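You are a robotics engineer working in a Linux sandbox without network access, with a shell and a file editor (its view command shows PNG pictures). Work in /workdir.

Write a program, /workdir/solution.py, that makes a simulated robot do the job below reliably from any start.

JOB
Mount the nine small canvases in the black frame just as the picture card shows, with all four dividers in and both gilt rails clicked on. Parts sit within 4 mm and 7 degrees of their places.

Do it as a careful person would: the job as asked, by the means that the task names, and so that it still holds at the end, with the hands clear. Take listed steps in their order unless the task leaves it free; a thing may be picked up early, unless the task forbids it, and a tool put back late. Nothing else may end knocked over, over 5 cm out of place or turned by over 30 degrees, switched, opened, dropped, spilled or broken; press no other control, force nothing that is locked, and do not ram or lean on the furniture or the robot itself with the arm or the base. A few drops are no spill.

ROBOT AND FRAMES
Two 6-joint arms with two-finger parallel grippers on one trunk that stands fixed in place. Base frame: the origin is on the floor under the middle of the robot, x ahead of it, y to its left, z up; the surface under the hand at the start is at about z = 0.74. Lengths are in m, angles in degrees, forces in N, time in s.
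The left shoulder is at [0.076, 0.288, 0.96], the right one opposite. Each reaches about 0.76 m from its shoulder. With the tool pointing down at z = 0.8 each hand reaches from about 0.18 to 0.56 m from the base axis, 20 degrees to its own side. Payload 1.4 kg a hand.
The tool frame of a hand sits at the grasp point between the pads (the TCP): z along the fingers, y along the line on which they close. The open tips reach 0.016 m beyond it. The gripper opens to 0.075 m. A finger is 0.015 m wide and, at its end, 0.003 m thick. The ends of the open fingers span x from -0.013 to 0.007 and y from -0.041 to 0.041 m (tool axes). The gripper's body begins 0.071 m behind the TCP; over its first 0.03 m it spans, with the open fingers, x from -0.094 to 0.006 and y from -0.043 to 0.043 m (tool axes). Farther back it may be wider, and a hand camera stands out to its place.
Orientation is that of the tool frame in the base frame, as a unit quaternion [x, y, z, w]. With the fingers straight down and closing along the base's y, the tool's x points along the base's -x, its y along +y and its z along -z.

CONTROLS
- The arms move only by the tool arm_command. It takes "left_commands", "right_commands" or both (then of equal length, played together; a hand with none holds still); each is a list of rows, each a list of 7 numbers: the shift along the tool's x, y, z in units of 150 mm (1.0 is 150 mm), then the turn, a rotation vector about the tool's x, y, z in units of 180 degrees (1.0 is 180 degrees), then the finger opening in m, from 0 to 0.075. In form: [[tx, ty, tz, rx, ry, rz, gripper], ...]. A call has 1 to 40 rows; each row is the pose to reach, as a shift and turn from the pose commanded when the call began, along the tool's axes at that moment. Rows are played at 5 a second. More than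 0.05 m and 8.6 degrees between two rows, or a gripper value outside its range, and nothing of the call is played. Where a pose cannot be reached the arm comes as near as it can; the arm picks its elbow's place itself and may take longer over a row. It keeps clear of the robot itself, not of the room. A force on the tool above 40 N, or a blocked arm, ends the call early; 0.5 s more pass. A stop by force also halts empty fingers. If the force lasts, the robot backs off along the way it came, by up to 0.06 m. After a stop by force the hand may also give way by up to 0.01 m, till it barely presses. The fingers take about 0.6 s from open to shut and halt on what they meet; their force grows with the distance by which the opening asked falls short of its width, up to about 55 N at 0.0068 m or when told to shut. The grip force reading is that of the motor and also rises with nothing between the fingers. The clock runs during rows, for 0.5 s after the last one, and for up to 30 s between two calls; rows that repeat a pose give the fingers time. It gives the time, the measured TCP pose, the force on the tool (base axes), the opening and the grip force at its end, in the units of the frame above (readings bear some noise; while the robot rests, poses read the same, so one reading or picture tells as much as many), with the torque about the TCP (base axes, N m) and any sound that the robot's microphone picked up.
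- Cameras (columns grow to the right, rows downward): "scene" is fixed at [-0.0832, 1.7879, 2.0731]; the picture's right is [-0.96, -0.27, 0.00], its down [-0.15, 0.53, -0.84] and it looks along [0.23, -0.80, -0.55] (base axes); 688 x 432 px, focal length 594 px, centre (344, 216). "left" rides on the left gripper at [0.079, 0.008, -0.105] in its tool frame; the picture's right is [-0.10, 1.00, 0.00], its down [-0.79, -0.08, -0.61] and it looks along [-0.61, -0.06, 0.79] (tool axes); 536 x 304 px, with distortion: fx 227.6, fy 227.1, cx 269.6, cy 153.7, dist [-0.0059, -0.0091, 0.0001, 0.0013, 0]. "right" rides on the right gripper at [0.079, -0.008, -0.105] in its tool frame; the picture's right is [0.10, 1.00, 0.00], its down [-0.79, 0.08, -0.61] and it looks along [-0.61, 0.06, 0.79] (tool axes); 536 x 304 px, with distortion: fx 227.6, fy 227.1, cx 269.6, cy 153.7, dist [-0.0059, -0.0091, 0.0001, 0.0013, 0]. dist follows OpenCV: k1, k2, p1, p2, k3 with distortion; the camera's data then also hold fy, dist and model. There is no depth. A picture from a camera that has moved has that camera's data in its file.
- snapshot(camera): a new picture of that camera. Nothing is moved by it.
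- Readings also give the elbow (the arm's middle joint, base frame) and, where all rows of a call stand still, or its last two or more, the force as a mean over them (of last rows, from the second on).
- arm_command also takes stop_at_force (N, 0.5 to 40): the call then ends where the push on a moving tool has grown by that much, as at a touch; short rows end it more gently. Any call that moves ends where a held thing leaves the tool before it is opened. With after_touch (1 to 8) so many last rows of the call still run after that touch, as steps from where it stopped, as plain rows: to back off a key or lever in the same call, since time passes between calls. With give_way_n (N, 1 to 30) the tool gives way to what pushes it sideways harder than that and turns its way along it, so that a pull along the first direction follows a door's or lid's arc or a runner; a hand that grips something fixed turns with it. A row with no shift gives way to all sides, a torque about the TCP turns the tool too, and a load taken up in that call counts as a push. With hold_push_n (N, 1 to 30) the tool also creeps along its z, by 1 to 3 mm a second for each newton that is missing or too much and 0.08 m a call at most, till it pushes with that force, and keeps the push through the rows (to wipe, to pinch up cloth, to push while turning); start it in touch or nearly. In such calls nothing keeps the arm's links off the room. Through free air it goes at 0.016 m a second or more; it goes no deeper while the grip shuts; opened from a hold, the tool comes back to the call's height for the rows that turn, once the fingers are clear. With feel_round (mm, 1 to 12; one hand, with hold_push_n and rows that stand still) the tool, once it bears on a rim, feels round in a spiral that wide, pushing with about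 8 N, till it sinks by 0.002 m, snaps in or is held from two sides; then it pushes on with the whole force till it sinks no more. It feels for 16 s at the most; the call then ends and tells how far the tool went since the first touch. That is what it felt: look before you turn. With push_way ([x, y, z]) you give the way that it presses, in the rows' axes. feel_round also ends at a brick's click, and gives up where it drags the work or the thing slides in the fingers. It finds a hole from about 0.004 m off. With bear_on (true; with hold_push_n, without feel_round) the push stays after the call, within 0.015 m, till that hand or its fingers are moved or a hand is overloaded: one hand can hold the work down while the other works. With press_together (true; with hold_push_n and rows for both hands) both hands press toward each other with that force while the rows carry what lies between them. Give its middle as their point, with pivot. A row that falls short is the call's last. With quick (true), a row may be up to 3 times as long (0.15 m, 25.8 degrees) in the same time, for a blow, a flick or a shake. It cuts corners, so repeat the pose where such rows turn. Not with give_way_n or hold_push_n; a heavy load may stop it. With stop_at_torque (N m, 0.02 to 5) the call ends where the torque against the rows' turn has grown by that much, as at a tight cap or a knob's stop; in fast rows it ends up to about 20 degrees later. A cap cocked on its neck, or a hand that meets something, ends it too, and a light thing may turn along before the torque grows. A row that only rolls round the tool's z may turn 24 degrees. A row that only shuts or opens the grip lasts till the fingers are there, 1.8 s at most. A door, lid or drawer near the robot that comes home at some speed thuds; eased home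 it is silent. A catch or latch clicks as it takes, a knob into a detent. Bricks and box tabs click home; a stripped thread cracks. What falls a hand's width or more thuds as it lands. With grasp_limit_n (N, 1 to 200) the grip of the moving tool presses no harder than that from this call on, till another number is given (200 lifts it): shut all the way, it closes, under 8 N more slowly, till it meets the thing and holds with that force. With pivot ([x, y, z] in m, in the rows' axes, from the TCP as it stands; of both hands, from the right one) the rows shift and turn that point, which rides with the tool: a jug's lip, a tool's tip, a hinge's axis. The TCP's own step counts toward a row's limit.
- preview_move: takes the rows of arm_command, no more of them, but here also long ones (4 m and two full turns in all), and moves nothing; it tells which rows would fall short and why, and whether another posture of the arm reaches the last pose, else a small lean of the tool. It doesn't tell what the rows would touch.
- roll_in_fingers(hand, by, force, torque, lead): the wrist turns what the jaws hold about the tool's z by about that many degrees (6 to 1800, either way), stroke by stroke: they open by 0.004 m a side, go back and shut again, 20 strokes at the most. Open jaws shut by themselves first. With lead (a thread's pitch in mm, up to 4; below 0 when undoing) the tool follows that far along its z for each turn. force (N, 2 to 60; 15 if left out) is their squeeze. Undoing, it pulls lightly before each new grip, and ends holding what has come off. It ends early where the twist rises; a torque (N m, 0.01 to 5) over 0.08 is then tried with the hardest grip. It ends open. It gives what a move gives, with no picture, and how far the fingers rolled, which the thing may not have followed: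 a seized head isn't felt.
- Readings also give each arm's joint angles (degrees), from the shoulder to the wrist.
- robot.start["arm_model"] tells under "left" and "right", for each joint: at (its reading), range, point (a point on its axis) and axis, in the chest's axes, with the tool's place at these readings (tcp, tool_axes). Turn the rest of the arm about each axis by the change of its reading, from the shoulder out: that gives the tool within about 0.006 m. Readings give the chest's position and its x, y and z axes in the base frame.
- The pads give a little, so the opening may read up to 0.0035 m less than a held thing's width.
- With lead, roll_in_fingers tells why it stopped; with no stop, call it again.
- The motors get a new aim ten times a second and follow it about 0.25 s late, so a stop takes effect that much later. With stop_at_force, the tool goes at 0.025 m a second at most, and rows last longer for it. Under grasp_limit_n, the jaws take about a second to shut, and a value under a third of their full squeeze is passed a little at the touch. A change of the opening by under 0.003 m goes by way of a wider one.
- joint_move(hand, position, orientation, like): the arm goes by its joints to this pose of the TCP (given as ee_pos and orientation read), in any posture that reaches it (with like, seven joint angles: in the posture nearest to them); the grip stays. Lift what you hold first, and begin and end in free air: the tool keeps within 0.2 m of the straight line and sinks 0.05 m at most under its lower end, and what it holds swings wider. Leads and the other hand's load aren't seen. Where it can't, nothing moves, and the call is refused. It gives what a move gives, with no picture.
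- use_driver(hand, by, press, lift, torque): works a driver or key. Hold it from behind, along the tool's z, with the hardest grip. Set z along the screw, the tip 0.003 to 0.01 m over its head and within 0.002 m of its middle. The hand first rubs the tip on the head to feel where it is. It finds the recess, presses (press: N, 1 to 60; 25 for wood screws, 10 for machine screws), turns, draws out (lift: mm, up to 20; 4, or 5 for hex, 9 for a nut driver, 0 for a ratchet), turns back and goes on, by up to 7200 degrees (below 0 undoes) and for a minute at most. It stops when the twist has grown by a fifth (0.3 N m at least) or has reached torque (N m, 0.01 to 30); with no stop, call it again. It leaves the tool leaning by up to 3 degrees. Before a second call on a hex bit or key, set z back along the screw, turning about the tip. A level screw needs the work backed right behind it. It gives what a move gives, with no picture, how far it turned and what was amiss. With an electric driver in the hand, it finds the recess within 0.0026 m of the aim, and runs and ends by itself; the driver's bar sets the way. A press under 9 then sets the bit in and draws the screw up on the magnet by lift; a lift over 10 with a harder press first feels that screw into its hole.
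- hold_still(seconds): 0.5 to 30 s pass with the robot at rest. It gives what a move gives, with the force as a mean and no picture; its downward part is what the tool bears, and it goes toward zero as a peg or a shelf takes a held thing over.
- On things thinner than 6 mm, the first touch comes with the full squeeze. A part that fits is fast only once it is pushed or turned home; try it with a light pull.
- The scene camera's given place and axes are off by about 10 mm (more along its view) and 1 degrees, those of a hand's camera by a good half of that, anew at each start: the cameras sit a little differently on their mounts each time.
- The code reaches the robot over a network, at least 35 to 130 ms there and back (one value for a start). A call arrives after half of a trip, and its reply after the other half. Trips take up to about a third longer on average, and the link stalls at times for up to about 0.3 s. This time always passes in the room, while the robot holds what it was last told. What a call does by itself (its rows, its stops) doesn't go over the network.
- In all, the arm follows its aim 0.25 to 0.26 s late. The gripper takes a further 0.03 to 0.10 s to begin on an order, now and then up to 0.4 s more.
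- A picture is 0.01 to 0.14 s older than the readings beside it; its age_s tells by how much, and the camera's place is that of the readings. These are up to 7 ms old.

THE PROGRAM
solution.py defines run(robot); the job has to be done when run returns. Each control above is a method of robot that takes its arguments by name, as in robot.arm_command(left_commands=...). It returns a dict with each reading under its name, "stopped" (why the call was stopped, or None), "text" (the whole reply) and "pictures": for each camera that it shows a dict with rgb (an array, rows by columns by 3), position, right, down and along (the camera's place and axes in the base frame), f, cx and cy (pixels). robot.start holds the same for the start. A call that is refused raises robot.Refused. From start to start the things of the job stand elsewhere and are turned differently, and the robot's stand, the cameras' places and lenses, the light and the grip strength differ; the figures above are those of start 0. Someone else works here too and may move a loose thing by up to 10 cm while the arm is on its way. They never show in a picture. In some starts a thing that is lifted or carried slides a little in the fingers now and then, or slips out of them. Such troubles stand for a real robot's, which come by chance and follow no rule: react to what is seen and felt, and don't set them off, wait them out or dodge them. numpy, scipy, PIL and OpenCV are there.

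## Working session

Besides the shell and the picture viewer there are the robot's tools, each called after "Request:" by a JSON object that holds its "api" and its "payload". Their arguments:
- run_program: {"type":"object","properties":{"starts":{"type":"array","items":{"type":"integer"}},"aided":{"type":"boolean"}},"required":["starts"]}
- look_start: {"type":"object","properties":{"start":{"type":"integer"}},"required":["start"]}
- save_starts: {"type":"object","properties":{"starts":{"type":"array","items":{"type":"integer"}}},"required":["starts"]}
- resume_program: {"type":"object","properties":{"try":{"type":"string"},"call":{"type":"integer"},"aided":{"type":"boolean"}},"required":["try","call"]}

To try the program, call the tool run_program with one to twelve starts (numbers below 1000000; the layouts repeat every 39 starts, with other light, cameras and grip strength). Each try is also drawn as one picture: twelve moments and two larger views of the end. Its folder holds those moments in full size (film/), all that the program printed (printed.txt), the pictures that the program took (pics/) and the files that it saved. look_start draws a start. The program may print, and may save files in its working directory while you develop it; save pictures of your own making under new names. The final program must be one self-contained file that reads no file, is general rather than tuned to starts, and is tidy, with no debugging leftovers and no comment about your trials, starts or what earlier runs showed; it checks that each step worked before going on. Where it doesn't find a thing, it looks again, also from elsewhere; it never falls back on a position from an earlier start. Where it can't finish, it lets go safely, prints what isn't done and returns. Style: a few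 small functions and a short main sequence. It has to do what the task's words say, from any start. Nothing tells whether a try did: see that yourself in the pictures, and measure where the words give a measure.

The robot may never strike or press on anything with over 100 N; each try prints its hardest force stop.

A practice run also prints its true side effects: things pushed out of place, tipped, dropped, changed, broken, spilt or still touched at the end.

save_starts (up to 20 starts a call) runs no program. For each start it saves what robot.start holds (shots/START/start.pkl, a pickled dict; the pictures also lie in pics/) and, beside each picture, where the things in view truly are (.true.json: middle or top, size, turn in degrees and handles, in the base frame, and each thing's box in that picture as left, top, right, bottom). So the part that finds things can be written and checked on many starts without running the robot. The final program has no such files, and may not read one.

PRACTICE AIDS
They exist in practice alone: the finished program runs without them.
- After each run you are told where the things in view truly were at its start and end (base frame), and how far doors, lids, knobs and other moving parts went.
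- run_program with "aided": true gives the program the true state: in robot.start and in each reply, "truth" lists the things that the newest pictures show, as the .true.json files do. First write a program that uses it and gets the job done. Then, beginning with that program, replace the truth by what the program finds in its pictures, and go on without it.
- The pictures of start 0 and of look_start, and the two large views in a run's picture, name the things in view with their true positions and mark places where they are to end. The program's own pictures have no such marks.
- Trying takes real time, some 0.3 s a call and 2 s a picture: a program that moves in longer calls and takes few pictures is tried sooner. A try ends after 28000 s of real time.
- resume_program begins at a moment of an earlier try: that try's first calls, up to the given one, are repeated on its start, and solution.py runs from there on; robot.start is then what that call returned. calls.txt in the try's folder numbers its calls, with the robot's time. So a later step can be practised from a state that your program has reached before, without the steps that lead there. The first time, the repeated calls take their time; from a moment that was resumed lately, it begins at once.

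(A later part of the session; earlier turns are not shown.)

```bash
cd /workdir; cat lg.sh; grep -n "tree" runs/036_start8/log.txt | head; tail -60 runs/036_start8/log.txt | cut -c1-220
```

```text
#!/bin/bash
# condensed log
grep -v "frame 0.[6-9]\|frame 1.0\|held [01].[06-9]\|  seen \|line up\|settle\|CHECKP\|  gap \|loose [01].[07-9]\| at [01].[04-9]" runs/$1/log.txt | cut -c1-${2:-150}
15:  found tree canvas [ 451.7  -104.19  734.8    -0.16    0.54 -179.16] 0.97 
33:  seen tree canvas [ 452. -104.  735. -179.] err [ 1.  1. -5. -0.]
327:CHECKPOINT 340 tree canvas
328:788 PLAN tree canvas 0.5 right side 180 lean 10 [ 452. -104.  735. -179.] [328.  59. 746. -86.] True 
354:   sits tree canvas [0.88 0.96] [-0.29 -0.55 -0.48 -0.58] apart 1.31 off [ 0.1 -1.3  0.4  0.7 -1.7  0.8] TRUE(0 -0 z 0..0 yaw -1) n 123
355:CHECKPOINT 367 tree canvas
356:856 PLAN tree canvas 0.2 right side 90 lean 0 [322.  65. 748. -86.] [ 296. -340.  740.  -86.] False askew
    frame 0.90 [ 2.08 -0.37  1.32  0.19  0.14 -0.03]
    held 0.73 [ 1.34  0.17 -0.77 -0.4  -1.13 -0.42] T(-8 -2 1 tilt 1/1) n 108
   line up 0 [-0.    0.39 26.1  -0.58 -0.71 -0.48]
      settle [ 1.84 -0.7   1.77 -0.11 -0.13  0.2 ]
      settle [-0.32  0.28 -1.37  0.27  0.12 -0.15]
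      settle [-1.13  1.48 -2.57  0.17  0.38  0.16]
      settle [ 0.76 -0.42  0.74 -0.27 -0.15  0.04]
    frame 0.88 [-0.25 -0.69 -0.58 -0.32  0.01 -0.1 ]
    held 0.74 [ 0.1  -0.14  0.1  -0.33 -0.05 -0.25] T(-8 -1 1 tilt 2/1) n 109
   line up 1 [ 0.86  1.37  1.83  0.13 -0.34 -0.11]
      settle [ 0.27 -0.26  1.54  0.01 -0.29 -0.11]
      settle [-0.12 -0.55  0.16  0.07 -0.03  0.04]
      settle [-0.14  0.12 -0.27 -0.2   0.19 -0.14]
    frame 0.89 [-0.66  0.19 -0.13 -0.03 -0.02  0.1 ]
    held 0.69 [-0.02 -0.21 -0.05 -0.28  0.06 -0.25] T(-7 -0 1 tilt 2/0) n 110
   line up 2 [ 0.74 -0.8  -0.15 -0.45 -0.11 -0.48]
      settle [-1.21  0.71 -3.64  0.12  0.24  0.01]
      settle [ 0.55 -0.07  2.34 -0.03  0.07  0.03]
      settle [-0.63  0.62 -1.86 -0.05  0.23  0.1 ]
      settle [ 0.37 -0.18  1.31 -0.09 -0.19 -0.12]
    frame 0.90 [ 0.45 -0.12 -0.02  0.04  0.    0.05]
    held 0.72 [-0.05 -0.02  0.02 -0.14  0.06 -0.11] T(-7 -0 2 tilt 2/0) n 111
   line up 3 [-0.18  0.51  1.32  0.01 -0.03 -0.27]
    frame 0.89 [-0.26 -0.96 -0.45  0.12 -0.39 -0.13]
   stroke 0 [ 1.45  0.17 -1.37  0.54  0.53 -0.02] [] TRUE(-0 -0 z 0..2 yaw 1) n 112
    frame 0.90 [-0.13 -0.69  0.22 -0.14  0.23 -0.15]
    frame 0.97 [-1.54  1.74 -0.58  0.14 -0.16  0.55]
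   sits bird canvas [0.92 0.99] [ 0.92 -0.02 -0.15 -0.06] apart 1.36 off [-0.  -0.2  0.  -0.8 -0.2  0.1] TRUE(-0 -0 z 0..0 yaw 0) n 114
CHECKPOINT 340 tree canvas
788 PLAN tree canvas 0.5 right side 180 lean 10 [ 452. -104.  735. -179.] [328.  59. 746. -86.] True 
    loose 0.86 [ 1.08 -1.36  2.07 -0.07  0.52  0.12] [0.88 0.3  0.48 0.27] T(-2 0 3 tilt 0/1) n 115
      settle [-1.54 -0.29  0.01  0.09  0.25  0.07]
      settle [ 0.56 -0.09 -0.33 -0.12 -0.1  -0.06]
    at 0.71 [ 0.17 -0.89  0.41  0.58 -0.79  0.24] T(-2 -1 3 tilt 0/1) n 116
    gap 48.9
    held 0.88 [-0.65 -0.19  0.45  0.19  0.28 -0.25] T(2 0 2 tilt 0/0) n 117
    frame 0.92 [-6.07 -5.55 -0.13 -0.09  0.84 -0.65]
    held 0.51 [ 0.35  0.13 -0.14  0.08 -0.42 -0.3 ] T(-2 -5 1 tilt 1/0) n 118
   line up 0 [ 5.29  6.45 34.32  0.07 -0.25 -0.05]
      settle [-1.4  -1.14 -0.41 -0.19  0.15  0.06]
      settle [ 0.   -0.02 -0.42 -0.04  0.17 -0.03]
    frame 0.82 [ 1.83  1.16 -0.16 -0.04 -0.09 -0.16]
    held 0.55 [-0.52 -0.07  0.37 -0.06  0.47  0.41] T(0 -4 2 tilt 1/0) n 119
   line up 1 [-1.05 -1.2   0.06 -0.07 -0.4   0.54]
      settle [-0.7  -0.58 -0.4  -0.08  0.1   0.06]
      settle [ 0.9   1.03 -0.13  0.25 -0.04  0.05]
      settle [-0.81 -0.88 -0.99 -0.08  0.1   0.06]
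      settle [-0.1   0.53  0.18 -0.07 -0.04 -0.19]
    frame 0.84 [-0.97 -0.46  0.52  0.12 -0.01  0.12]
    held 0.58 [ 0.03  0.04 -0.04  0.08  0.04  0.1 ] T(-1 -5 2 tilt 0/0) n 120
   line up 2 [ 0.31  0.43 -0.24 -0.17 -0.1  -0.21]
    frame 0.74 [ 1.41  0.21  0.17 -0.19  0.24 -0.05]
   stroke 0 [ 1.06  0.19 -0.9  -0.54  0.52  0.06] [] TRUE(-1 -0 z 0..1 yaw 0) n 121
    frame 0.90 [ 0.72  0.85  0.15 -0.17 -0.08 -0.18]
    frame 0.87 [-3.01 -1.78 -0.64  0.13 -0.35  0.5 ]
   sits tree canvas [0.88 0.96] [-0.29 -0.55 -0.48 -0.58] apart 1.31 off [ 0.1 -1.3  0.4  0.7 -1.7  0.8] TRUE(0 -0 z 0..0 yaw -1) n 123
CHECKPOINT 367 tree canvas
856 PLAN tree canvas 0.2 right side 90 lean 0 [322.  65. 748. -86.] [ 296. -340.  740.  -86.] False askew
    loose -0.22 [ 3.18  1.3  -4.09 -0.25  0.14 -0.39] [-0.37 -0.75 -0.82 -0.8 ] T(-1 3 2 tilt 0/0) n 124
END cpu 54 calls 438
```

```bash
cd /workdir; tail -22 runs/036_start20/log.txt | cut -c1-250; echo; grep -n "PLAN\|DRAW\|TROUBLE\|CLEAR\|glare" runs/036_start17/log.txt | cut -c1-200; tail -70 runs/036_start17/log.txt | cut -c1-250
```

```text
    held 0.50 [ 0.55 -0.46  0.34 -0.12 -1.31  0.35] T(-5 4 1 tilt 0/2) n 178
    frame 0.80 [ 2.09  1.49  0.08  0.37 -0.23  0.07]
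    held 0.81 [-0.54  0.04 -0.3  -0.17  1.19  0.07] T(0 -2 1 tilt 2/1) n 179
   line up 0 [-0.19 -3.63 29.96 -0.37 -0.99 -0.42]
      settle [-1.7  -0.16 -0.37  0.04 -0.35 -0.08]
      settle [-1.19 -1.1  -1.74 -0.03  0.05  0.08]
      settle [-0.1   0.09 -1.89 -0.02  0.21 -0.08]
      settle [-0.27  0.11  0.79  0.21 -0.04  0.01]
    frame 0.77 [ 0.15 -0.35 -0.24 -0.02  0.16 -0.06]
    held 0.90 [ 0.06 -0.23 -0.29 -0.24  0.18 -0.2 ] T(0 -1 1 tilt 1/0) n 180
   line up 1 [-0.55  0.31  0.76  0.29 -0.13 -0.13]
    frame 0.79 [ 0.25  0.25  0.09  0.16  0.12 -0.2 ]
   stroke 0 [ 1.1   0.6  -1.38 -0.44  0.28  0.16] [] TRUE(1 -1 z 0..1 yaw 0) n 181
    frame 0.81 [ 0.06  1.21  0.18  0.13 -0.02 -0.21]
    frame 0.89 [-1.78 -1.81 -0.81 -0.36 -0.17  0.32]
   sits cloud canvas [0.64 0.99] [0.94 0.2  0.03 0.33] apart 1.44 off [ 0.3 -1.5  0.3  0.3 -1.6  0.4] TRUE(2 -2 z 0..0 yaw 0) n 183
CHECKPOINT 567 mountain canvas
1334 PLAN mountain canvas inf left side -0 lean 26 [ 757. -347.  736.  -87.] [368. -21. 746. -94.] True 
   fetch [ 757.06 -346.59  735.6     0.33   -0.17  -87.3 ] 3.1500000000000004 [ 0. 63. 95.  0.] 15.333098267043376 [0.36 0.43]
    loose 0.65 [ 0.71 -6.81  3.35  0.42 -0.66  0.8 ] [ 0.99 -0.63 -0.6  -0.91] T(-7 -1 1 tilt 0/1) n 184
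   fetch [ 750.27 -347.63  738.91    0.16   -1.01  -86.5 ] 3.0 [ 0. 60. 95.  0.] 18.479358234709963 [0.36 0.49]
END cpu 77 calls 571

32:  glare 67
33:DRAW [437.2  -79.04 739.87   0.15  -0.19 -89.81] [380.   -79.04 739.87   0.15  -0.19 -89.81]
39:236 PLAN grey divider 1.0 left side 90 lean 0 [348. 129. 750. -95.] [392. -55. 746. -89.] True 
85:328 PLAN grey divider 5.2 left side 90 lean 8 [356. 217. 750. -95.] [ 395. -117.  747.  -90.] True 
111:396 PLAN white divider 0.7 right side 90 lean 0 [345.  86. 750. -95.] [361. -79. 746.   1.] True 
148:473 PLAN white divider 1.3 left side 90 lean 8 [352. 173. 750. -95.] [ 426.  -76.  746. -180.] True 
193:572 PLAN field canvas 0.0 right side 90 lean 0 [ 280. -340.  740. -122.] [ 328. -148.  744.  -89.] True 
215:627 PLAN sun canvas 0.0 right side 90 lean 0 [ 328. -258.  734.  -80.] [391. -77. 746. -89.] True 
283:  TROUBLE the right arm is stopped: no room
291:760 PLAN sun canvas 0.0 right side 90 lean 0 [ 382. -260.  739.   -1.] [392. -78. 747. -89.] True 
337:  TROUBLE the right arm is stopped: stopped in row 3 (right hand): the force on the tool passed its limit at 40 N (the readings are from after the stop); the commanded pose is now the measured one
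345:864 PLAN sun canvas 0.0 right side 90 lean 0 [ 341. -260.  739.  -89.] [425. -66. 747. -89.] True 
359:905 PLAN sun canvas 0.5 right side 90 lean 10 [ 324. -142.  740.  -87.] [485. -45. 746. -87.] True 
378:941 PLAN bird canvas 2.0 right side 90 lean 10 [ 314. -454.  738.  -24.] [ 554. -105.  747.  -87.] True 
413:1020 PLAN mountain canvas 1.6 right side 90 lean 10 [ 421. -367.  736.  -64.] [482.  23. 745. -88.] True 
437:  TROUBLE the right arm is stopped: stopped in row 2 (right hand): the force on the tool passed its limit at 40 N (the readings are from after the stop); the commanded pose is now the measured one
441:1077 PLAN mountain canvas 2.1 right side 180 lean 20 [297. -20. 740. -88.] [483.  24. 747. -88.] True 
480:1163 PLAN lake canvas 0.3 right side 180 lean 0 [ 421. -457.  736.  126.] [411.  14. 747. -86.] True 
507:1222 PLAN lake canvas 0.1 right side 180 lean 0 [409.  13. 749. -86.] [ 296. -460.  740.   94.] False askew
CHECKPOINT 490 mountain canvas
1077 PLAN mountain canvas 2.1 right side 180 lean 20 [297. -20. 740. -88.] [483.  24. 747. -88.] True 
    loose 0.69 [-1.6  11.23 -1.23 -0.05  0.96  1.3 ] [ 1.13 -0.81 -0.66 -0.8 ] T(8 -0 1 tilt 0/1) n 150
      settle [-0.92 -0.09 -0.36 -0.01  0.07 -0.05]
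    at 0.63 [ 0.51  0.49  0.98  0.05 -1.24 -0.01] T(9 1 1 tilt 0/1) n 151
    gap 49.0
    held 0.67 [-0.85 -0.21  0.46 -0.07  0.21 -0.04] T(-8 -1 1 tilt 1/1) n 152
    frame 0.86 [ 4.97 -3.66 -0.01  0.22  0.2   0.68]
    held 0.69 [ 0.22 -0.12 -0.15 -0.14  0.04 -0.41] T(-7 0 0 tilt 1/1) n 153
   line up 0 [-6.18  4.   29.66  0.17 -0.17 -1.  ]
      settle [-0.81 -0.94 -0.66 -0.15  0.34  0.15]
      settle [ 0.44  0.75  1.68  0.04 -0.29 -0.04]
      settle [-2.4  -0.48 -4.54 -0.23  0.42  0.08]
      settle [-0.2  -0.54  0.04 -0.05 -0.05  0.  ]
    frame 0.83 [-0.76 -1.71 -0.3  -0.18  0.13  0.21]
    held 0.69 [-0.28  0.02  0.16  0.03  0.06  0.29] T(-8 -1 1 tilt 1/1) n 154
   line up 1 [ 1.56  1.67  0.37  0.19 -0.23  0.07]
      settle [-0.44 -1.15 -0.52  0.1   0.   -0.15]
      settle [ 1.61  1.04  0.87  0.02 -0.11 -0.  ]
      settle [0.01 0.73 0.8  0.02 0.05 0.02]
      settle [-0.51 -0.18 -0.73 -0.16  0.2   0.13]
    frame 0.82 [ 0.77  0.45  0.11 -0.01 -0.05 -0.08]
    held 0.69 [-0.14 -0.03  0.1  -0.02  0.07  0.08] T(-7 -1 -0 tilt 1/0) n 155
   line up 2 [-0.38 -1.16 -0.71 -0.17 -0.17  0.29]
      settle [-0.97 -0.56  0.4   0.16 -0.08 -0.17]
      settle [ 0.74 -0.26  1.03 -0.08 -0.21  0.06]
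      settle [-0.17 -0.26 -1.97  0.09 -0.03  0.  ]
      settle [ 1.32 -0.13 -0.36  0.07  0.01 -0.24]
    frame 0.79 [ 1.45  0.83  0.46  0.21  0.12 -0.06]
    held 0.70 [ 0.    0.06 -0.02  0.11 -0.02  0.07] T(-6 1 -1 tilt 1/1) n 156
   line up 3 [-1.31  0.46 -0.98 -0.32 -0.04 -0.11]
      settle [-1.08 -0.35  0.04 -0.21  0.13  0.04]
      settle [ 0.44  0.77  1.38 -0.03 -0.04  0.09]
      settle [ 0.12  0.38  0.55  0.14 -0.03  0.08]
    frame 0.74 [ 0.99 -0.61 -0.53 -0.13 -0.03  0.03]
   stroke 0 [ 0.29 -0.27 -1.28 -0.53  0.5   0.24] [] TRUE(1 -1 z 0..1 yaw 1) n 157
    frame 0.84 [-2.51 -0.27 -0.08  0.1  -0.18  0.32]
    frame 0.81 [ 0.74  0.28  0.36 -0.41 -0.21  0.14]
   sits mountain canvas [0.79 0.75] [ 0.93 -0.78 -0.47 -0.65] apart 1.55 off [ 1.  -0.5 -0.   1.1 -0.5  0. ] TRUE(1 -2 z 0..0 yaw 0) n 159
CHECKPOINT 525 lake canvas
1163 PLAN lake canvas 0.3 right side 180 lean 0 [ 421. -457.  736.  126.] [411.  14. 747. -86.] True 
    loose 0.70 [-0.51  2.39  1.57  0.33  0.71 -0.  ] [ 1.13 -0.05 -0.32  0.14] T(-0 -1 2 tilt 0/1) n 160
      settle [-0.67  0.1  -0.77 -0.04  0.01 -0.11]
    at 0.53 [-0.29  1.21  1.98 -0.57 -1.09  0.07] T(-1 -1 1 tilt 0/1) n 161
    gap 49.0
    held 0.83 [ 0.41 -0.49 -0.64 -0.43  0.13  0.67] T(0 0 1 tilt 1/1) n 162
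    frame 0.87 [ 0.64  0.36 -0.2   0.57  0.36 -0.22]
    held 0.57 [ 0.51  0.39 -0.53 -0.23 -0.38  0.03] T(-7 -0 0 tilt 1/1) n 163
   line up 0 [-0.21  0.3  32.26 -0.33  0.35 -0.12]
      settle [-0.3   0.35 -0.19  0.09  0.1   0.06]
      settle [-0.63 -1.54 -1.75 -0.07  0.1  -0.09]
      settle [ 0.02  0.36  0.45 -0.15  0.01  0.07]
    frame 0.86 [-0.42 -1.92  0.31 -0.27 -0.13  0.09]
    held 0.54 [-0.43 -0.26  0.87 -0.05  0.1  -0.03] T(-7 -2 0 tilt 1/1) n 164
   line up 1 [ 0.51  2.21  0.85  0.3  -0.12 -0.04]
      settle [ 0.62  0.94  2.12  0.14 -0.21  0.19]
      settle [ 0.04  0.85 -0.06 -0.2   0.09 -0.13]
      settle [ 0.31  0.03 -0.34 -0.02 -0.22  0.11]
    frame 0.85 [ 0.49  0.23  0.22  0.14 -0.02 -0.04]
    held 0.54 [-0.17 -0.17  0.25 -0.11  0.04 -0.14] T(-7 -1 -1 tilt 1/1) n 165
   line up 2 [-0.27  0.36 -0.13  0.19 -0.06  0.01]
    frame 0.89 [ 1.08  0.63 -0.07 -0.42  0.05  0.4 ]
   stroke 0 [ 1.92  0.13 -0.91 -0.78  0.37 -0.39] [] TRUE(-1 0 z 0..1 yaw -1) n 166
    frame 0.93 [ 0.4   0.59 -0.43 -0.08  0.15 -0.09]
    frame 0.83 [-1.49 -1.54  0.39 -0.12 -0.36  0.34]
   sits lake canvas [0.67 0.75] [-0.14 -0.28 -0.88 -0.93] apart 1.55 off [-0.7 -1.4 -0.3 -0.8 -1.3 -0.3] TRUE(-1 -1 z 0..0 yaw 0) n 168
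CHECKPOINT 550 lake canvas
1222 PLAN lake canvas 0.1 right side 180 lean 0 [409.  13. 749. -86.] [ 296. -460.  740.   94.] False askew
    loose 0.32 [ 0.85  0.06  2.59  0.18  0.09 -0.04] [ 0.17 -0.23 -0.84 -0.89] T(5 0 -6 tilt 0/0) n 169
END cpu 85 calls 621
```

```bash
cd /workdir; cat pv.py; python3 pv.py 036_start8 122 123 124 119; cp v/a.png v/b.png; python3 pv.py 036_start17 167 168 169 164
```

```text
exec(open('dev.py').read())
import sys
d=glob.glob('runs/'+sys.argv[1])[0]; V=views(d); K=1.5 if len(sys.argv)<9 else 1
ims=[]
for k in sys.argv[2:]:
    im=cv2.resize(mkview(V[int(k)]).picture['rgb'],None,fx=K,fy=K,interpolation=cv2.INTER_CUBIC); im=(255*(im/255.)**.7).astype(np.uint8)
    cv2.putText(im,k+' '+V[int(k)]['tag'],(4,14),0,.5,(255,255,0)); ims.append(im)
wr('v/a.png',grid(ims,2 if K>1 else 3))
```

View /workdir/v/b.png

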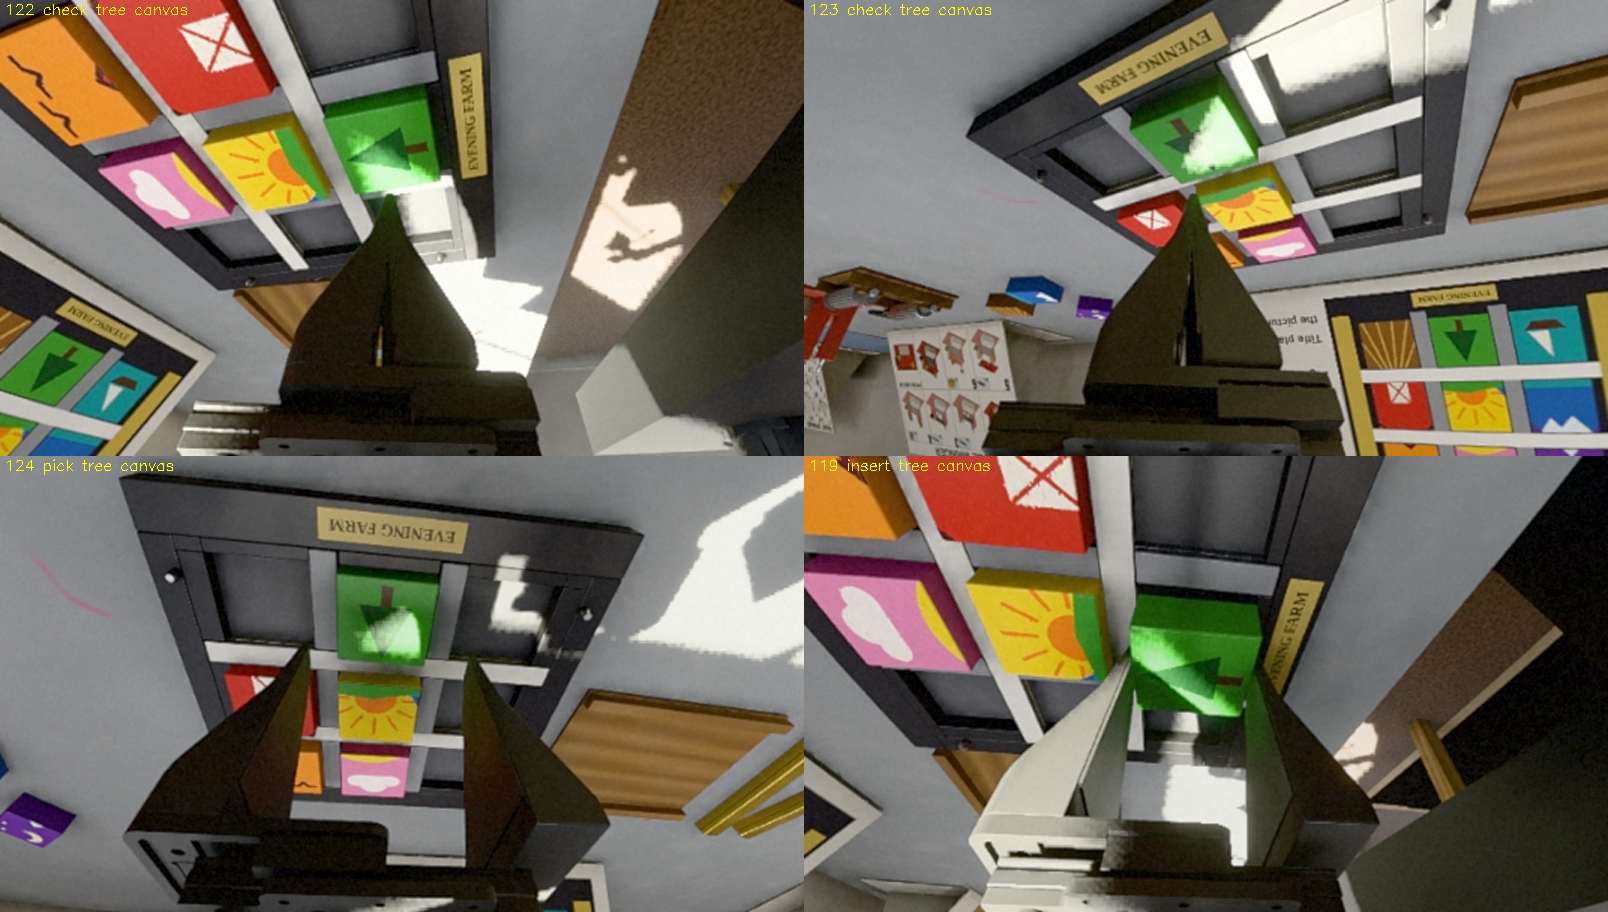

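View /workdir/v/a.png

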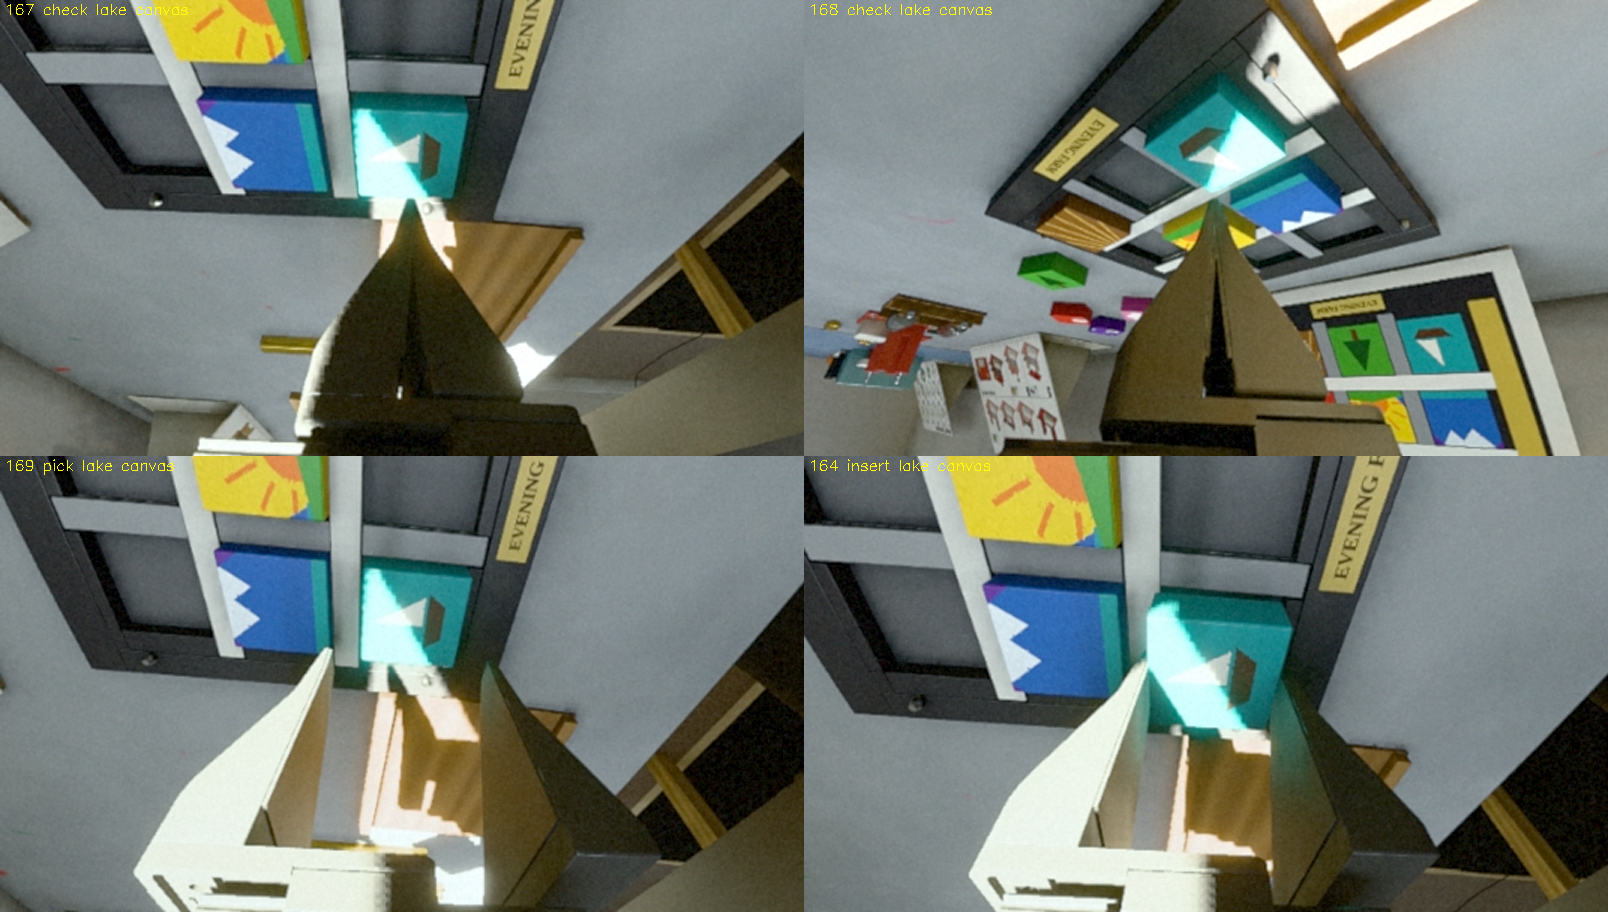

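```bash
cd /workdir; sed -n '214,345p;413,441p' runs/036_start17/log.txt | cut -c1-260
```

```text
CHECKPOINT 284 sun canvas
627 PLAN sun canvas 0.0 right side 90 lean 0 [ 328. -258.  734.  -80.] [391. -77. 746. -89.] True 
    loose 0.76 [ 0.15  3.34  3.46 -0.01  0.08 -0.31] [ 0.99 -0.19 -0.28 -0.31] T(3 -0 2 tilt 0/0) n 103
      settle [ 1.04 -0.53 -0.08 -0.08  0.02 -0.02]
    at 0.72 [-0.89  0.73  0.24  0.2  -0.21  0.46] T(3 -0 2 tilt 0/0) n 104
    gap 49.0
    held 0.29 [ 1.47 -0.15 -0.08  0.03 -0.2   0.04] T(-0 -4 2 tilt 0/0) n 105
    frame 0.81 [-0.   -0.46 -0.4  -0.03  0.09  0.23]
    held 0.68 [ 1.49 -0.18  0.   -0.11 -1.81  0.02] T(1 -5 2 tilt 0/2) n 106
   line up 0 [-0.55  3.64 29.88  2.06  0.18 -0.03]
      settle [-1.38 -1.26 -0.65 -0.03  0.13 -0.04]
      settle [-0.15  0.81  0.99 -0.04 -0.11 -0.15]
      settle [ 0.73 -0.07 -2.05 -0.14  0.01  0.08]
      settle [ 0.93  0.24  0.89  0.08 -0.1  -0.04]
    frame 0.72 [-0.09 -0.1   0.55  0.23  0.06  0.09]
    held 0.65 [-0.22 -0.2   0.14 -0.04  0.28  0.15] T(0 -5 2 tilt 2/0) n 107
   line up 1 [ 0.    0.94  0.47 -0.4  -0.02  0.01]
      settle [-1.95 -0.21 -0.77  0.08  0.28  0.01]
      settle [ 0.73 -0.28  0.78  0.21  0.06  0.35]
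      settle [-0.62  0.85 -1.55 -0.27  0.15 -0.09]
      settle [ 0.05  0.56  0.53 -0.04 -0.3  -0.21]
    frame 0.72 [ 0.69  0.27 -0.3  -0.04 -0.   -0.16]
    held 0.77 [ -2.98  -0.01   4.42  -0.07 -13.87  -0.02] T(5 -5 -4 tilt 2/14) n 108
   line up 2 [-1.22 -3.07  5.24 14.22 -0.12 -0.06]
      settle [-1.02 -0.68  2.03  0.03  0.17  0.21]
      settle [-0.59 -1.13  0.14 -0.23  0.64  0.02]
      settle [-1.13 -0.79 -0.68 -0.26  0.04 -0.2 ]
      settle [-0.49  0.98  0.51 -0.07  0.05  0.34]
    frame 0.83 [ 0.24  0.01  1.   -0.21 -0.25  0.16]
    held 0.69 [ 3.02  0.16 -0.66  0.01 -6.91  0.2 ] T(4 -5 -4 tilt 16/7) n 109
   line up 3 [-1.24  2.44 -1.13  7.07  0.2   0.37]
      settle [ 2.63  0.3  -0.53  0.58 -0.75 -0.17]
      settle [ 1.33  0.62 -0.96  0.12 -0.06 -0.07]
      settle [-0.69 -0.   -1.76 -0.04 -0.07 -0.26]
      settle [-0.97 -0.78 -1.19  0.03  0.17  0.07]
    frame 0.82 [ 0.97  1.73 -0.9  -0.05 -0.01 -0.18]
   stroke 0 [-0.28 -0.04 11.22  0.31 -0.33 -0.16] [] TRUE(0 2 z -1..17 yaw -1) n 110
    frame 0.84 [-0.94 -0.67  1.11 -0.01  0.01  0.08]
    held 0.76 [  3.97  -0.42   0.44  -0.06 -10.83   0.09] T(1 -5 -4 tilt 23/10) n 111
   line up 0 [ 0.63  3.77  8.57 10.81  0.03 -0.  ]
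      settle [-36.18 -22.79   9.78   0.49  -0.5    0.02]
      settle [-15.08  -7.63   8.71   2.53  -4.64  -1.12]
   TEXT right right hand out of reach, approached as far as the arm can: row 2 (row 2: joint 4 at its end (1 is at the shoulder); short by 0.01 m and 1.0 degrees)
    anchor right [0. 0. 0. 0. 0. 0.]
    anchored [-0.88  3.16 -3.54 -0.6  -0.71  0.07]
   TEXT right right hand out of reach, approached as far as the arm can: row 2 (row 2: joint 4 at its end (1 is at the shoulder); short by 0.007 m and 3.0 degrees)
    anchor right [0. 0. 0. 0. 0. 0.]
    anchored [-1.49  1.58 -2.5  -0.19 -0.58 -0.19]
   TEXT right right hand out of reach, approached as far as the arm can: row 2 (row 2: joint 4 at its end (1 is at the shoulder); short by 0.007 m and 3.0 degrees)
    anchor right [0. 0. 0. 0. 0. 0.]
    anchored [-1.6   1.4  -2.78 -0.41 -0.72 -0.24]
   TEXT right right hand out of reach, approached as far as the arm can: row 2 (row 2: joint 4 at its end (1 is at the shoulder); short by 0.007 m and 3.0 degrees)
    anchor right [0. 0. 0. 0. 0. 0.]
    anchored [-2.09  2.   -2.   -0.43 -0.7  -0.13]
   TEXT right right hand out of reach, approached as far as the arm can: row 2 (row 2: joint 4 at its end (1 is at the shoulder); short by 0.008 m and 3.0 degrees)
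    anchor right [0. 0. 0. 0. 0. 0.]
    anchored [-1.03  1.32 -1.7  -0.26 -0.49  0.16]
   TEXT right right hand out of reach, approached as far as the arm can: row 2 (row 2: joint 4 at its end (1 is at the shoulder); short by 0.006 m and 2.0 degrees)
    anchor right [0. 0. 0. 0. 0. 0.]
    anchored [-0.19  1.96 -3.91 -0.55 -0.7  -0.15]
   TEXT right right hand out of reach, approached as far as the arm can: row 2 (row 2: joint 4 at its end (1 is at the shoulder); short by 0.008 m and 3.0 degrees)
    anchor right [0. 0. 0. 0. 0. 0.]
    anchored [-1.91 -0.11 -1.91 -0.39 -0.72  0.24]
   TEXT right right hand out of reach, approached as far as the arm can: row 2 (row 2: joint 4 at its end (1 is at the shoulder); short by 0.008 m and 3.0 degrees)
    anchor right [0. 0. 0. 0. 0. 0.]
    anchored [-2.87  4.16 -7.69 -0.68 -1.74 -0.58]
   TEXT right right hand out of reach, approached as far as the arm can: row 2 (row 2: joint 4 at its end (1 is at the shoulder); short by 0.016 m and 5.0 degrees)
    anchor right [0. 0. 0. 0. 0. 0.]
    anchored [-0.73  1.32 -2.36 -0.25 -0.49  0.16]
  TROUBLE the right arm is stopped: no room
      settle [ 0.26 -2.41  5.91 -0.98  0.24  0.55]
      settle [-0.03 -2.12  5.43 -1.01  0.21  0.48]
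      settle [ 0.04 -2.11  4.76 -0.83  0.46  0.15]
      settle [-0.78 -1.76  5.19 -0.66 -0.09  0.05]
   set down [-0.45 -1.31 12.1  -0.66 -0.03  0.21]
  found sun canvas [ 382.33 -259.54  738.57   -0.53   -0.37   -0.83] 0.85 
CHECKPOINT 348 sun canvas
760 PLAN sun canvas 0.0 right side 90 lean 0 [ 382. -260.  739.   -1.] [392. -78. 747. -89.] True 
    loose 0.72 [-1.54  2.14 -0.87 -0.02  0.32  0.69] [ 1.05 -0.36 -0.16 -0.43] T(1 -5 2 tilt 0/1) n 113
      settle [-1.18 -0.42 -1.85 -0.01  0.13  0.01]
      settle [ 0.84 -0.31  1.35 -0.08  0.21  0.26]
    at 0.72 [-0.39  1.36 -0.69 -0.2   0.48 -0.37] T(2 -4 2 tilt 0/1) n 114
    gap 48.8
    held 0.50 [ 1.08 -0.26 -0.83 -0.05  0.21  0.52] T(-5 -1 2 tilt 0/1) n 115
    frame 0.40 [-9.67 -2.16 -1.34  0.26 -0.04  0.33]
    frame 0.79 [-9.75 19.16 -1.19  0.32 -0.    0.29]
    held 0.58 [-0.45 -0.07  0.38  0.07 -0.09  0.05] T(1 -5 2 tilt 0/0) n 116
   line up 0 [ 10.42 -19.31  32.6   -0.2    0.38  -0.11]
      settle [-1.27 -0.96 -2.76 -0.21  0.44  0.13]
      settle [ 1.44  1.    1.71  0.03 -0.49 -0.09]
      settle [-0.98 -1.17 -2.01 -0.2   0.2  -0.09]
      settle [-0.46  0.42  1.38  0.14 -0.02  0.02]
    frame 0.72 [ 1.04  0.53  0.36  0.09  0.11 -0.11]
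    held 0.83 [ -1.84  -0.09   3.36  -0.07 -17.52  -0.03] T(5 -5 -3 tilt 1/18) n 117
   line up 1 [-1.48 -2.77  4.39 17.45 -0.02  0.09]
      settle [ 0.12  0.18 -2.26 -0.03  0.4   0.01]
      settle [-0.53 -0.55 -0.15 -0.02 -0.06  0.02]
      settle [ 1.37  0.45  1.98  0.22 -0.28  0.09]
      settle [-0.59 -0.36 -0.7  -0.23  0.05  0.17]
    frame 0.80 [-0.35  1.63  1.   -0.38 -0.18  0.18]
    held 0.64 [ 0.81  0.03  0.38 -0.04 -1.37  0.12] T(4 -6 -5 tilt 17/1) n 118
   line up 2 [ 0.86 -1.57 -1.32  1.7  -0.09  0.1 ]
      settle [ 0.33  0.24 -0.6   0.2   0.05 -0.42]
      settle [ 1.91  1.3   1.5   0.4  -0.53  0.01]
      settle [-2.33 -0.19 -0.21 -0.1   0.27 -0.13]
      settle [ 2.6   1.11 -1.3   0.4  -0.53  0.01]
    frame 0.44 [-2.4  -4.84 -0.05 -0.08  0.37 -0.05]
    frame 0.78 [-2.51 11.63 -0.    0.05  0.29  0.09]
    held 0.60 [-6.21 -0.13 -0.27 -0.   -1.08  0.08] T(9 -6 -4 tilt 18/1) n 119
   line up 3 [  1.3  -14.95  -1.67   1.57   0.09   0.  ]
      settle [-12.07  -7.73   1.     0.85  -1.5   -0.13]
   TEXT right right hand out of reach, approached as far as the arm can: row 2 (row 2: joint 4 at its end (1 is at the shoulder); short by 0.009 m and 1.0 degrees)
    anchor right [0. 0. 0. 0. 0. 0.]
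    anchored [-2.74  1.59  2.15 -0.2  -0.58 -0.16]
   TEXT right right hand out of reach, approached as far as the arm can: row 2 (row 2: joint 4 at its end (1 is at the shoulder); short by 0.005 m and 3.0 degrees)
    anchor right [0. 0. 0. 0. 0. 0.]
    anchored [-2.69  0.25  2.72  0.02 -0.56 -0.15]
   TEXT right right hand out of reach, approached as far as the arm can: row 2 (row 2: joint 4 at its end (1 is at the shoulder); short by 0.014 m and 5.0 degrees)
    anchor right [0. 0. 0. 0. 0. 0.]
    anchored [-0.23 -2.69  3.19  0.22  0.32  0.37]
   TEXT right right hand out of reach, approached as far as the arm can: row 3 (row 3: joint 4 at its end (1 is at the shoulder); short by 0.009 m and 4.0 degrees) | stopped in row 3 (right hand): the force on the tool passed its limit at 40 N (the readings ar
    anchor right [0. 0. 0. 0. 0. 0.]
    anchored [ 5.27 -3.99  5.18  0.54  1.26  0.22]
  TROUBLE the right arm is stopped: stopped in row 3 (right hand): the force on the tool passed its limit at 40 N (the readings are from after the stop); the commanded pose is now the measured one
      settle [ 0.14 -0.    1.82 -0.06  0.05 -0.1 ]
      settle [-0.36 -0.41  1.73 -0.15  0.05  0.04]
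      settle [-0.66  0.09  1.52 -0.06  0.05 -0.1 ]
      settle [-1.04 -0.48  1.67  0.1   0.28  0.11]
   set down [ 0.26 -1.14  8.68 -0.52 -0.14  0.04]
  found sun canvas [ 340.53 -260.32  738.99    0.27   -0.26  -89.33] 0.74 
CHECKPOINT 394 sun canvas
864 PLAN sun canvas 0.0 right side 90 lean 0 [ 341. -260.  739.  -89.] [425. -66. 747. -89.] True 
1020 PLAN mountain canvas 1.6 right side 90 lean 10 [ 421. -367.  736.  -64.] [482.  23. 745. -88.] True 
    loose 0.65 [ 0.7  -0.19  1.78  0.48 -0.02 -0.51] [ 1.11 -0.74 -0.28 -0.78] T(1 -1 2 tilt 0/1) n 145
      settle [-0.32  0.14  0.07  0.04  0.18 -0.17]
    at 0.56 [ 0.56  0.29  0.62 -0.55 -1.16  0.16] T(2 -1 2 tilt 0/1) n 146
    gap 49.0
    held 0.81 [-0.25 -0.21 -0.32 -0.21  0.76  0.6 ] T(-1 -2 1 tilt 1/0) n 147
    frame 0.80 [-4.18  5.39  4.82  0.87  0.69  0.15]
    held 0.56 [ 0.12  0.14  0.26 -0.17 -0.29 -0.29] T(-4 -8 -2 tilt 2/1) n 148
   line up 0 [ 2.17 -7.78 19.86 -1.41 -1.13 -0.01]
      settle [-1.83 -1.77 -5.24 -0.48  0.7   0.03]
      settle [ 1.81  1.24  1.93  0.25 -0.44 -0.15]
      settle [ 0.41  1.13  3.45  0.23 -0.32  0.08]
      settle [-0.23 -0.57 -1.44  0.    0.03 -0.05]
    frame 0.78 [ 2.62 -4.26 -3.16 -0.65 -0.31 -0.08]
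    held 0.51 [ -6.1    0.08   0.91   0.02 -13.17   0.08] T(6 -7 -3 tilt 0/14) n 149
   line up 1 [-2.01 -2.48  2.98 13.79  0.33  0.07]
      settle [-30.27 -21.54   2.78   1.47  -1.33   0.12]
   TEXT right right hand out of reach, approached as far as the arm can: row 1 (row 1: the arm can't take that pose from this posture; short by 0.008 m and 1.0 degrees)
    anchor right [0. 0. 0. 0. 0. 0.]
   TEXT right stopped (right hand): the force on the tool passed its limit at 40 N (the readings are from after the stop); the commanded pose is now the measured one
    anchored [ 8.52 -6.47 11.26  1.21  2.09  0.19]
   TEXT right right hand out of reach, approached as far as the arm can: row 1 (row 1: the arm can't take that pose from this posture; short by 0.015 m and 5.0 degrees) | stopped in row 2 (right hand): the force on the tool passed its limit at 40 N (the readin
    anchor right [0. 0. 0. 0. 0. 0.]
    anchored [ 0.71 -1.05  3.79  0.34  0.12  0.11]
  TROUBLE the right arm is stopped: stopped in row 2 (right hand): the force on the tool passed its limit at 40 N (the readings are from after the stop); the commanded pose is now the measured one
      settle [ 0.3  -0.03  0.1   0.06 -0.13 -0.16]
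   set down [ 0.46  1.42  6.02  0.82  0.62 -0.19]
CHECKPOINT 490 mountain canvas
1077 PLAN mountain canvas 2.1 right side 180 lean 20 [297. -20. 740. -88.] [483.  24. 747. -88.] True 
```

```bash
cd /workdir; for s in 16 27 13 26; do echo == $s; grep -n -B22 -A6 "TROUBLE" runs/036_start$s/log.txt | grep -v "anchor\|CHECKP" | awk '!/TEXT/ || !seen[substr($0,index($0,"TEXT"),110)]++' | cut -c1-230; done
```

```text
== 16
436-   TEXT right right hand out of reach, approached as far as the arm can: row 1 (row 1: the arm is stretched; short by 0.019 m and 1.0 degrees)
457:  TROUBLE the right arm is stopped: no room
459-1023 PLAN mountain canvas 7.7 right side -90 lean 40 [ 650. -417.  741.  104.] [ 313.  180.  740. -151.] False 
462-    loose 0.70 [-7.53 -7.63 13.8  -1.66  0.47 -0.23] [ 1.17 -0.74 -0.48 -0.77] T(1 20 -14 tilt 0/2) n 157
463-      settle [-0.82 -0.46 -0.74 -0.07  0.17 -0.07]
464-    at 0.14 [ 1.    0.3   0.81 -1.37 -2.05  0.05] T(1 20 -14 tilt 0/2) n 158
465-    gap 0.0
466:  TROUBLE the fingers missed the mountain canvas
467-  found mountain canvas [ 646.9  -415.91  738.32   -0.12   -0.05  104.04] 0.95 
469-1040 PLAN mountain canvas 7.7 right side -90 lean 40 [ 647. -416.  738.  104.] [ 313.  180.  740. -151.] False 
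470-    loose 0.69 [-0.33  3.17  0.72 -0.11  0.61 -0.41] [ 1.17 -0.81 -0.46 -0.82] T(-8 7 1 tilt 0/1) n 160
471-      settle [-0.14  0.28 -0.46  0.08  0.05  0.12]
472-    at 0.71 [-0.16  0.17  2.16 -0.78 -0.56 -0.17] T(-8 7 -1 tilt 0/1) n 161
== 27
306-   TEXT right right hand out of reach, approached as far as the arm can: row 2 (row 2: joint 4 at its end (1 is at the shoulder); short by 0.017 m and 7.0 degrees)
327:  TROUBLE the right arm is stopped: no room
328-      settle [ 1.48 -1.2   4.69 -0.5  -0.1   0.4 ]
329-      settle [ 0.92 -0.84  4.6  -0.74 -0.38  0.3 ]
330-      settle [ 1.07 -2.09  4.18 -0.4  -0.23  0.18]
331-      settle [ 0.07 -1.02  4.09 -0.5  -0.07 -0.2 ]
332-   set down [ 0.19 -0.23 11.27 -0.43 -0.16  0.34]
333-  found sun canvas [ 423.71 -177.21  737.91   -0.11   -0.19    3.55] 0.87 
--
611-   line up 3 [-0.8  -1.3  -0.55 -0.27 -0.33  0.17]
612-      settle [ 1.09  0.02  2.26 -0.32 -0.26  0.04]
613-      settle [-2.36  1.53 -3.74  0.53  0.36 -0.12]
614-      settle [ 2.4  -1.93  2.79 -0.06 -0.51 -0.28]
615-      settle [-1.18  1.02 -3.19  0.05  0.17  0.16]
616-    frame 0.93 [-0.32 -1.1  -0.31 -0.06 -0.08 -0.13]
617-   stroke 0 [ 0.52 -1.16 -0.18  0.12  0.32  0.41] [] TRUE(-1 -2 z 0..2 yaw 1) n 230
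618-    frame 0.90 [ 0.98 -0.03 -0.69  0.38 -0.05 -0.33]
619-    frame 0.87 [-0.93  0.43  0.96 -0.27 -0.08  0.36]
620-   sits cloud canvas [0.99 0.86] [ 0.91  0.22 -0.14  0.16] apart 1.30 off [-0.  -1.3  0.2 -0.6 -1.3  0.2] TRUE(-1 -2 z 0..0 yaw 1) n 232
622-1710 PLAN gilt rail 0.0 left side -90 lean 0 [460. 358. 737.  89.] [416. 107. 754.  98.] True 
623-    loose 0.02 [-3.02 -5.45 -0.1   0.02  0.03  0.86] ends 0.07 T(-24 101 3 tilt 0/2) n 233
624-    frame 0.86 [ 1.22 -0.09  1.62 -0.5   0.43 -0.25]
625-  found gilt rail [515.8  469.21 740.08  -0.71   0.35 102.27] 0.92 
626-  found gilt rail [361.29 335.41 737.96   0.96  -1.01  89.88] 0.81 
628-1730 PLAN gilt rail 0.0 left side -90 lean 0 [516. 469. 740. 102.] [417. 106. 756.  97.] True 
629-    loose 0.93 [-0.95 -3.48 -0.61  0.14 -0.02 -0.1 ] ends 0.82 T(-12 4 0 tilt 0/1) n 238
630-      settle [-0.83  0.63 -0.85  0.04  0.11 -0.03]
631-    at 0.88 [ 0.99 -0.33  1.19 -0.68 -0.49  0.07] T(-12 4 0 tilt 0/1) n 239
632-    gap 17.1
633:  TROUBLE the gilt rail is not in the fingers
634-    opened []
635-    frame 0.93 [-0.84 -0.34 -1.36  0.24 -0.43  0.11]
636-  found gilt rail [511.62 464.65 739.75   0.37  -0.02 102.28] 0.67 
637-  found gilt rail [361.38 335.07 737.99   0.81  -0.97  89.86] 0.83 
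639-1766 PLAN gilt rail 0.0 left side -90 lean 0 [512. 465. 740. 102.] [416. 107. 754.  97.] True 
== 13
267-   TEXT right right hand out of reach, approached as far as the arm can: row 1 (row 1: the arm can't take that pose from this posture; short by 0.013 m and 3.0 degrees)
279-   TEXT right right hand out of reach, approached as far as the arm can: row 1 (row 1: joint 4 at its end (1 is at the shoulder); short by 0.009 m and 1.0 degrees)
288:  TROUBLE the right arm is stopped: no room
289-      settle [ 0.8   0.55  1.56  0.04 -0.32 -0.14]
290-      settle [0.69 0.54 1.42 0.05 0.08 0.28]
291-   set down [-1.57 -1.82  8.68 -0.64  0.41  0.18]
292-  found tree canvas [ 390.44 -205.83  736.79   -0.97   -0.01  148.19] 0.83 
294-679 PLAN tree canvas 2.1 right side -90 lean 20 [ 390. -206.  737.  148.] [460.  23. 746.  91.] True 
--
361:  TROUBLE the right arm is stopped: no room
362-      settle [ 0.48  0.78  0.9  -0.08 -0.13  0.17]
363-   set down [ 0.02 -2.41  7.87 -0.24  0.2   0.05]
365-796 PLAN tree canvas 2.1 right side -0 lean 20 [ 298. -220.  740.   91.] [459.  23. 746.  91.] True 
366-    loose 0.88 [  2.29 -15.3   -1.36  -0.11  -0.53   0.29] [1.06 0.34 0.62 0.32] T(-8 -1 1 tilt 0/1) n 108
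== 26
462-      settle [-0.55  0.34  0.12 -0.03  0.1   0.05]
463-      settle [ 0.35 -0.27  1.06  0.08 -0.12  0.07]
464-      settle [ 0.85  0.53 -0.04  0.02 -0.23 -0.18]
465-      settle [-0.26 -0.87 -0.95 -0.17 -0.12  0.13]
466-    frame 0.93 [-0.4  -0.3  -0.16 -0.   -0.12 -0.07]
467-    held 0.43 [-7.22  1.23 -0.38 -0.15  8.64 -0.43] T(9 -2 6 tilt 13/8) n 151
468-   line up 3 [ 0.2  -7.21 -1.04 -8.52 -0.21 -0.24]
469-      settle [-0.39 -0.38 -0.3   0.1   0.19 -0.05]
470-      settle [ 0.9   0.71  1.62  0.11 -0.03  0.31]
471-      settle [-0.1  -0.68 -1.39 -0.15 -0.03 -0.01]
472-      settle [-0.6   0.63 -0.39 -0.03 -0.03  0.03]
473-    frame 0.93 [ 0.32  0.28  0.15  0.07  0.01 -0.14]
474-   stroke 0 [-0.4   1.28  1.48  0.64  0.16  0.23] [] TRUE(1 8 z -1..17 yaw 1) n 152
475-    frame 0.94 [-0.31 -0.72 -0.75  0.1  -0.02  0.38]
476-    frame 0.73 [ 0.55 -0.54  0.54 -0.46  0.04  0.19]
477-   sits mountain canvas [0.37 0.43] [ 0.68 -0.69 -0.41 -0.59] apart 1.51 off [0.1 2.4 1.2 0.4 1.7 1.5] TRUE(2 6 z 0..11 yaw -1) n 154
479-1166 PLAN mountain canvas 0.0 left side -0 lean 0 [385.  54. 749. -88.] [296. 260. 740. -58.] False askew
480-    loose 0.51 [-0.16  7.42  4.31  0.08 -0.04 -1.18] [ 1.04 -0.98 -0.78 -1.04] T(2 2 -2 tilt 14/0) n 155
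481-      settle [-0.79  1.5  -1.87  0.12  0.16 -0.  ]
482-      settle [-0.09 -0.21  0.97 -0.13 -0.08  0.08]
483-    gap 0.0
484:  TROUBLE the fingers missed the mountain canvas
485-  found mountain canvas [380.77  54.33 744.41  -0.44   0.83 -86.73] 0.84 askew
487-1244 PLAN mountain canvas 0.0 left side 90 lean 0 [381.  54. 744. -87.] [296. 260. 740. -88.] False askew
488-    loose 0.62 [ 0.29 -5.87  7.06  0.14  0.03  0.11] [ 0.47 -0.56  0.02 -0.54] T(2 3 -5 tilt 0/1) n 166
489-      settle [ 0.62 -0.41  1.06  0.07  0.03  0.18]
490-    gap 49.0
--
764-      settle [-1.98  0.22 -3.1   0.27  0.29 -0.07]
765-      settle [-1.08  0.84 -1.08  0.19  0.17 -0.2 ]
766-      settle [ 1.12 -0.44  1.78 -0.22 -0.2   0.19]
767-      settle [ 0.72 -0.15  2.66 -0.12 -0.07  0.2 ]
768-    frame 0.78 [-0.07 -0.28  0.08 -0.03  0.1  -0.03]
769-    held 0.46 [ 0.11 -0.07 -0.02  0.06 -0.04  0.03] T(-2 -1 -1 tilt 2/1) n 228
770-   line up 3 [ 0.32  1.15  2.72  0.14 -0.17  0.26]
771-      settle [ 0.01 -0.57 -0.4  -0.2  -0.15 -0.09]
772-      settle [-1.49  1.23 -4.27  0.17  0.32 -0.26]
773-      settle [-0.49  0.73  0.13  0.12  0.31 -0.03]
774-      settle [ 0.7  -0.57  2.01 -0.1  -0.28  0.05]
775-    frame 0.76 [ 1.   -1.14 -0.7   0.32 -0.02  0.09]
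776-   stroke 0 [ 0.26 -0.48  1.58 -0.49  0.16  0.01] [] TRUE(0 0 z 0..3 yaw 0) n 229
777-    frame 0.87 [ 0.15  0.23  0.7  -0.11 -0.24 -0.38]
778-    frame 0.88 [-1.84 -0.43  0.11  0.24  0.46  0.47]
779-   sits bird canvas [0.74 0.97] [ 0.84 -0.03 -0.13 -0.08] apart 1.04 off [-1.5  0.8  0.5 -1.4  0.5  0.8] TRUE(-2 1 z 0..0 yaw -1) n 231
781-1944 PLAN gilt rail 0.1 left side -90 lean 0 [514. 423. 740.  86.] [369. 132. 756.  95.] True 
782-    loose 0.60 [-9.97 -6.08 -0.35  0.02  0.    0.22] ends 0.01 T(-9 -60 1 tilt 0/1) n 232
783-      settle [ 0.46  0.82  0.05 -0.04 -0.07 -0.06]
784-    at 0.00 [-0.43 -0.78 -0.1  -0.69  0.42  0.07] T(-12 -77 1 tilt 0/1) n 233
785-    gap 0.0
786:  TROUBLE the fingers missed the gilt rail
787-    opened []
788-    frame 0.89 [ 1.3  -0.4  -0.36 -0.24  0.24 -0.52]
789-  found gilt rail [593.68 405.15 738.41   1.04  -1.01  86.87] 0.91 
790-  found gilt rail [355.25 509.81 739.88   0.7   -0.34  92.42] 0.65 
792-1973 PLAN gilt rail 0.0 left side -90 lean 0 [355. 510. 740.  92.] [370. 131. 756.  95.] True 
```

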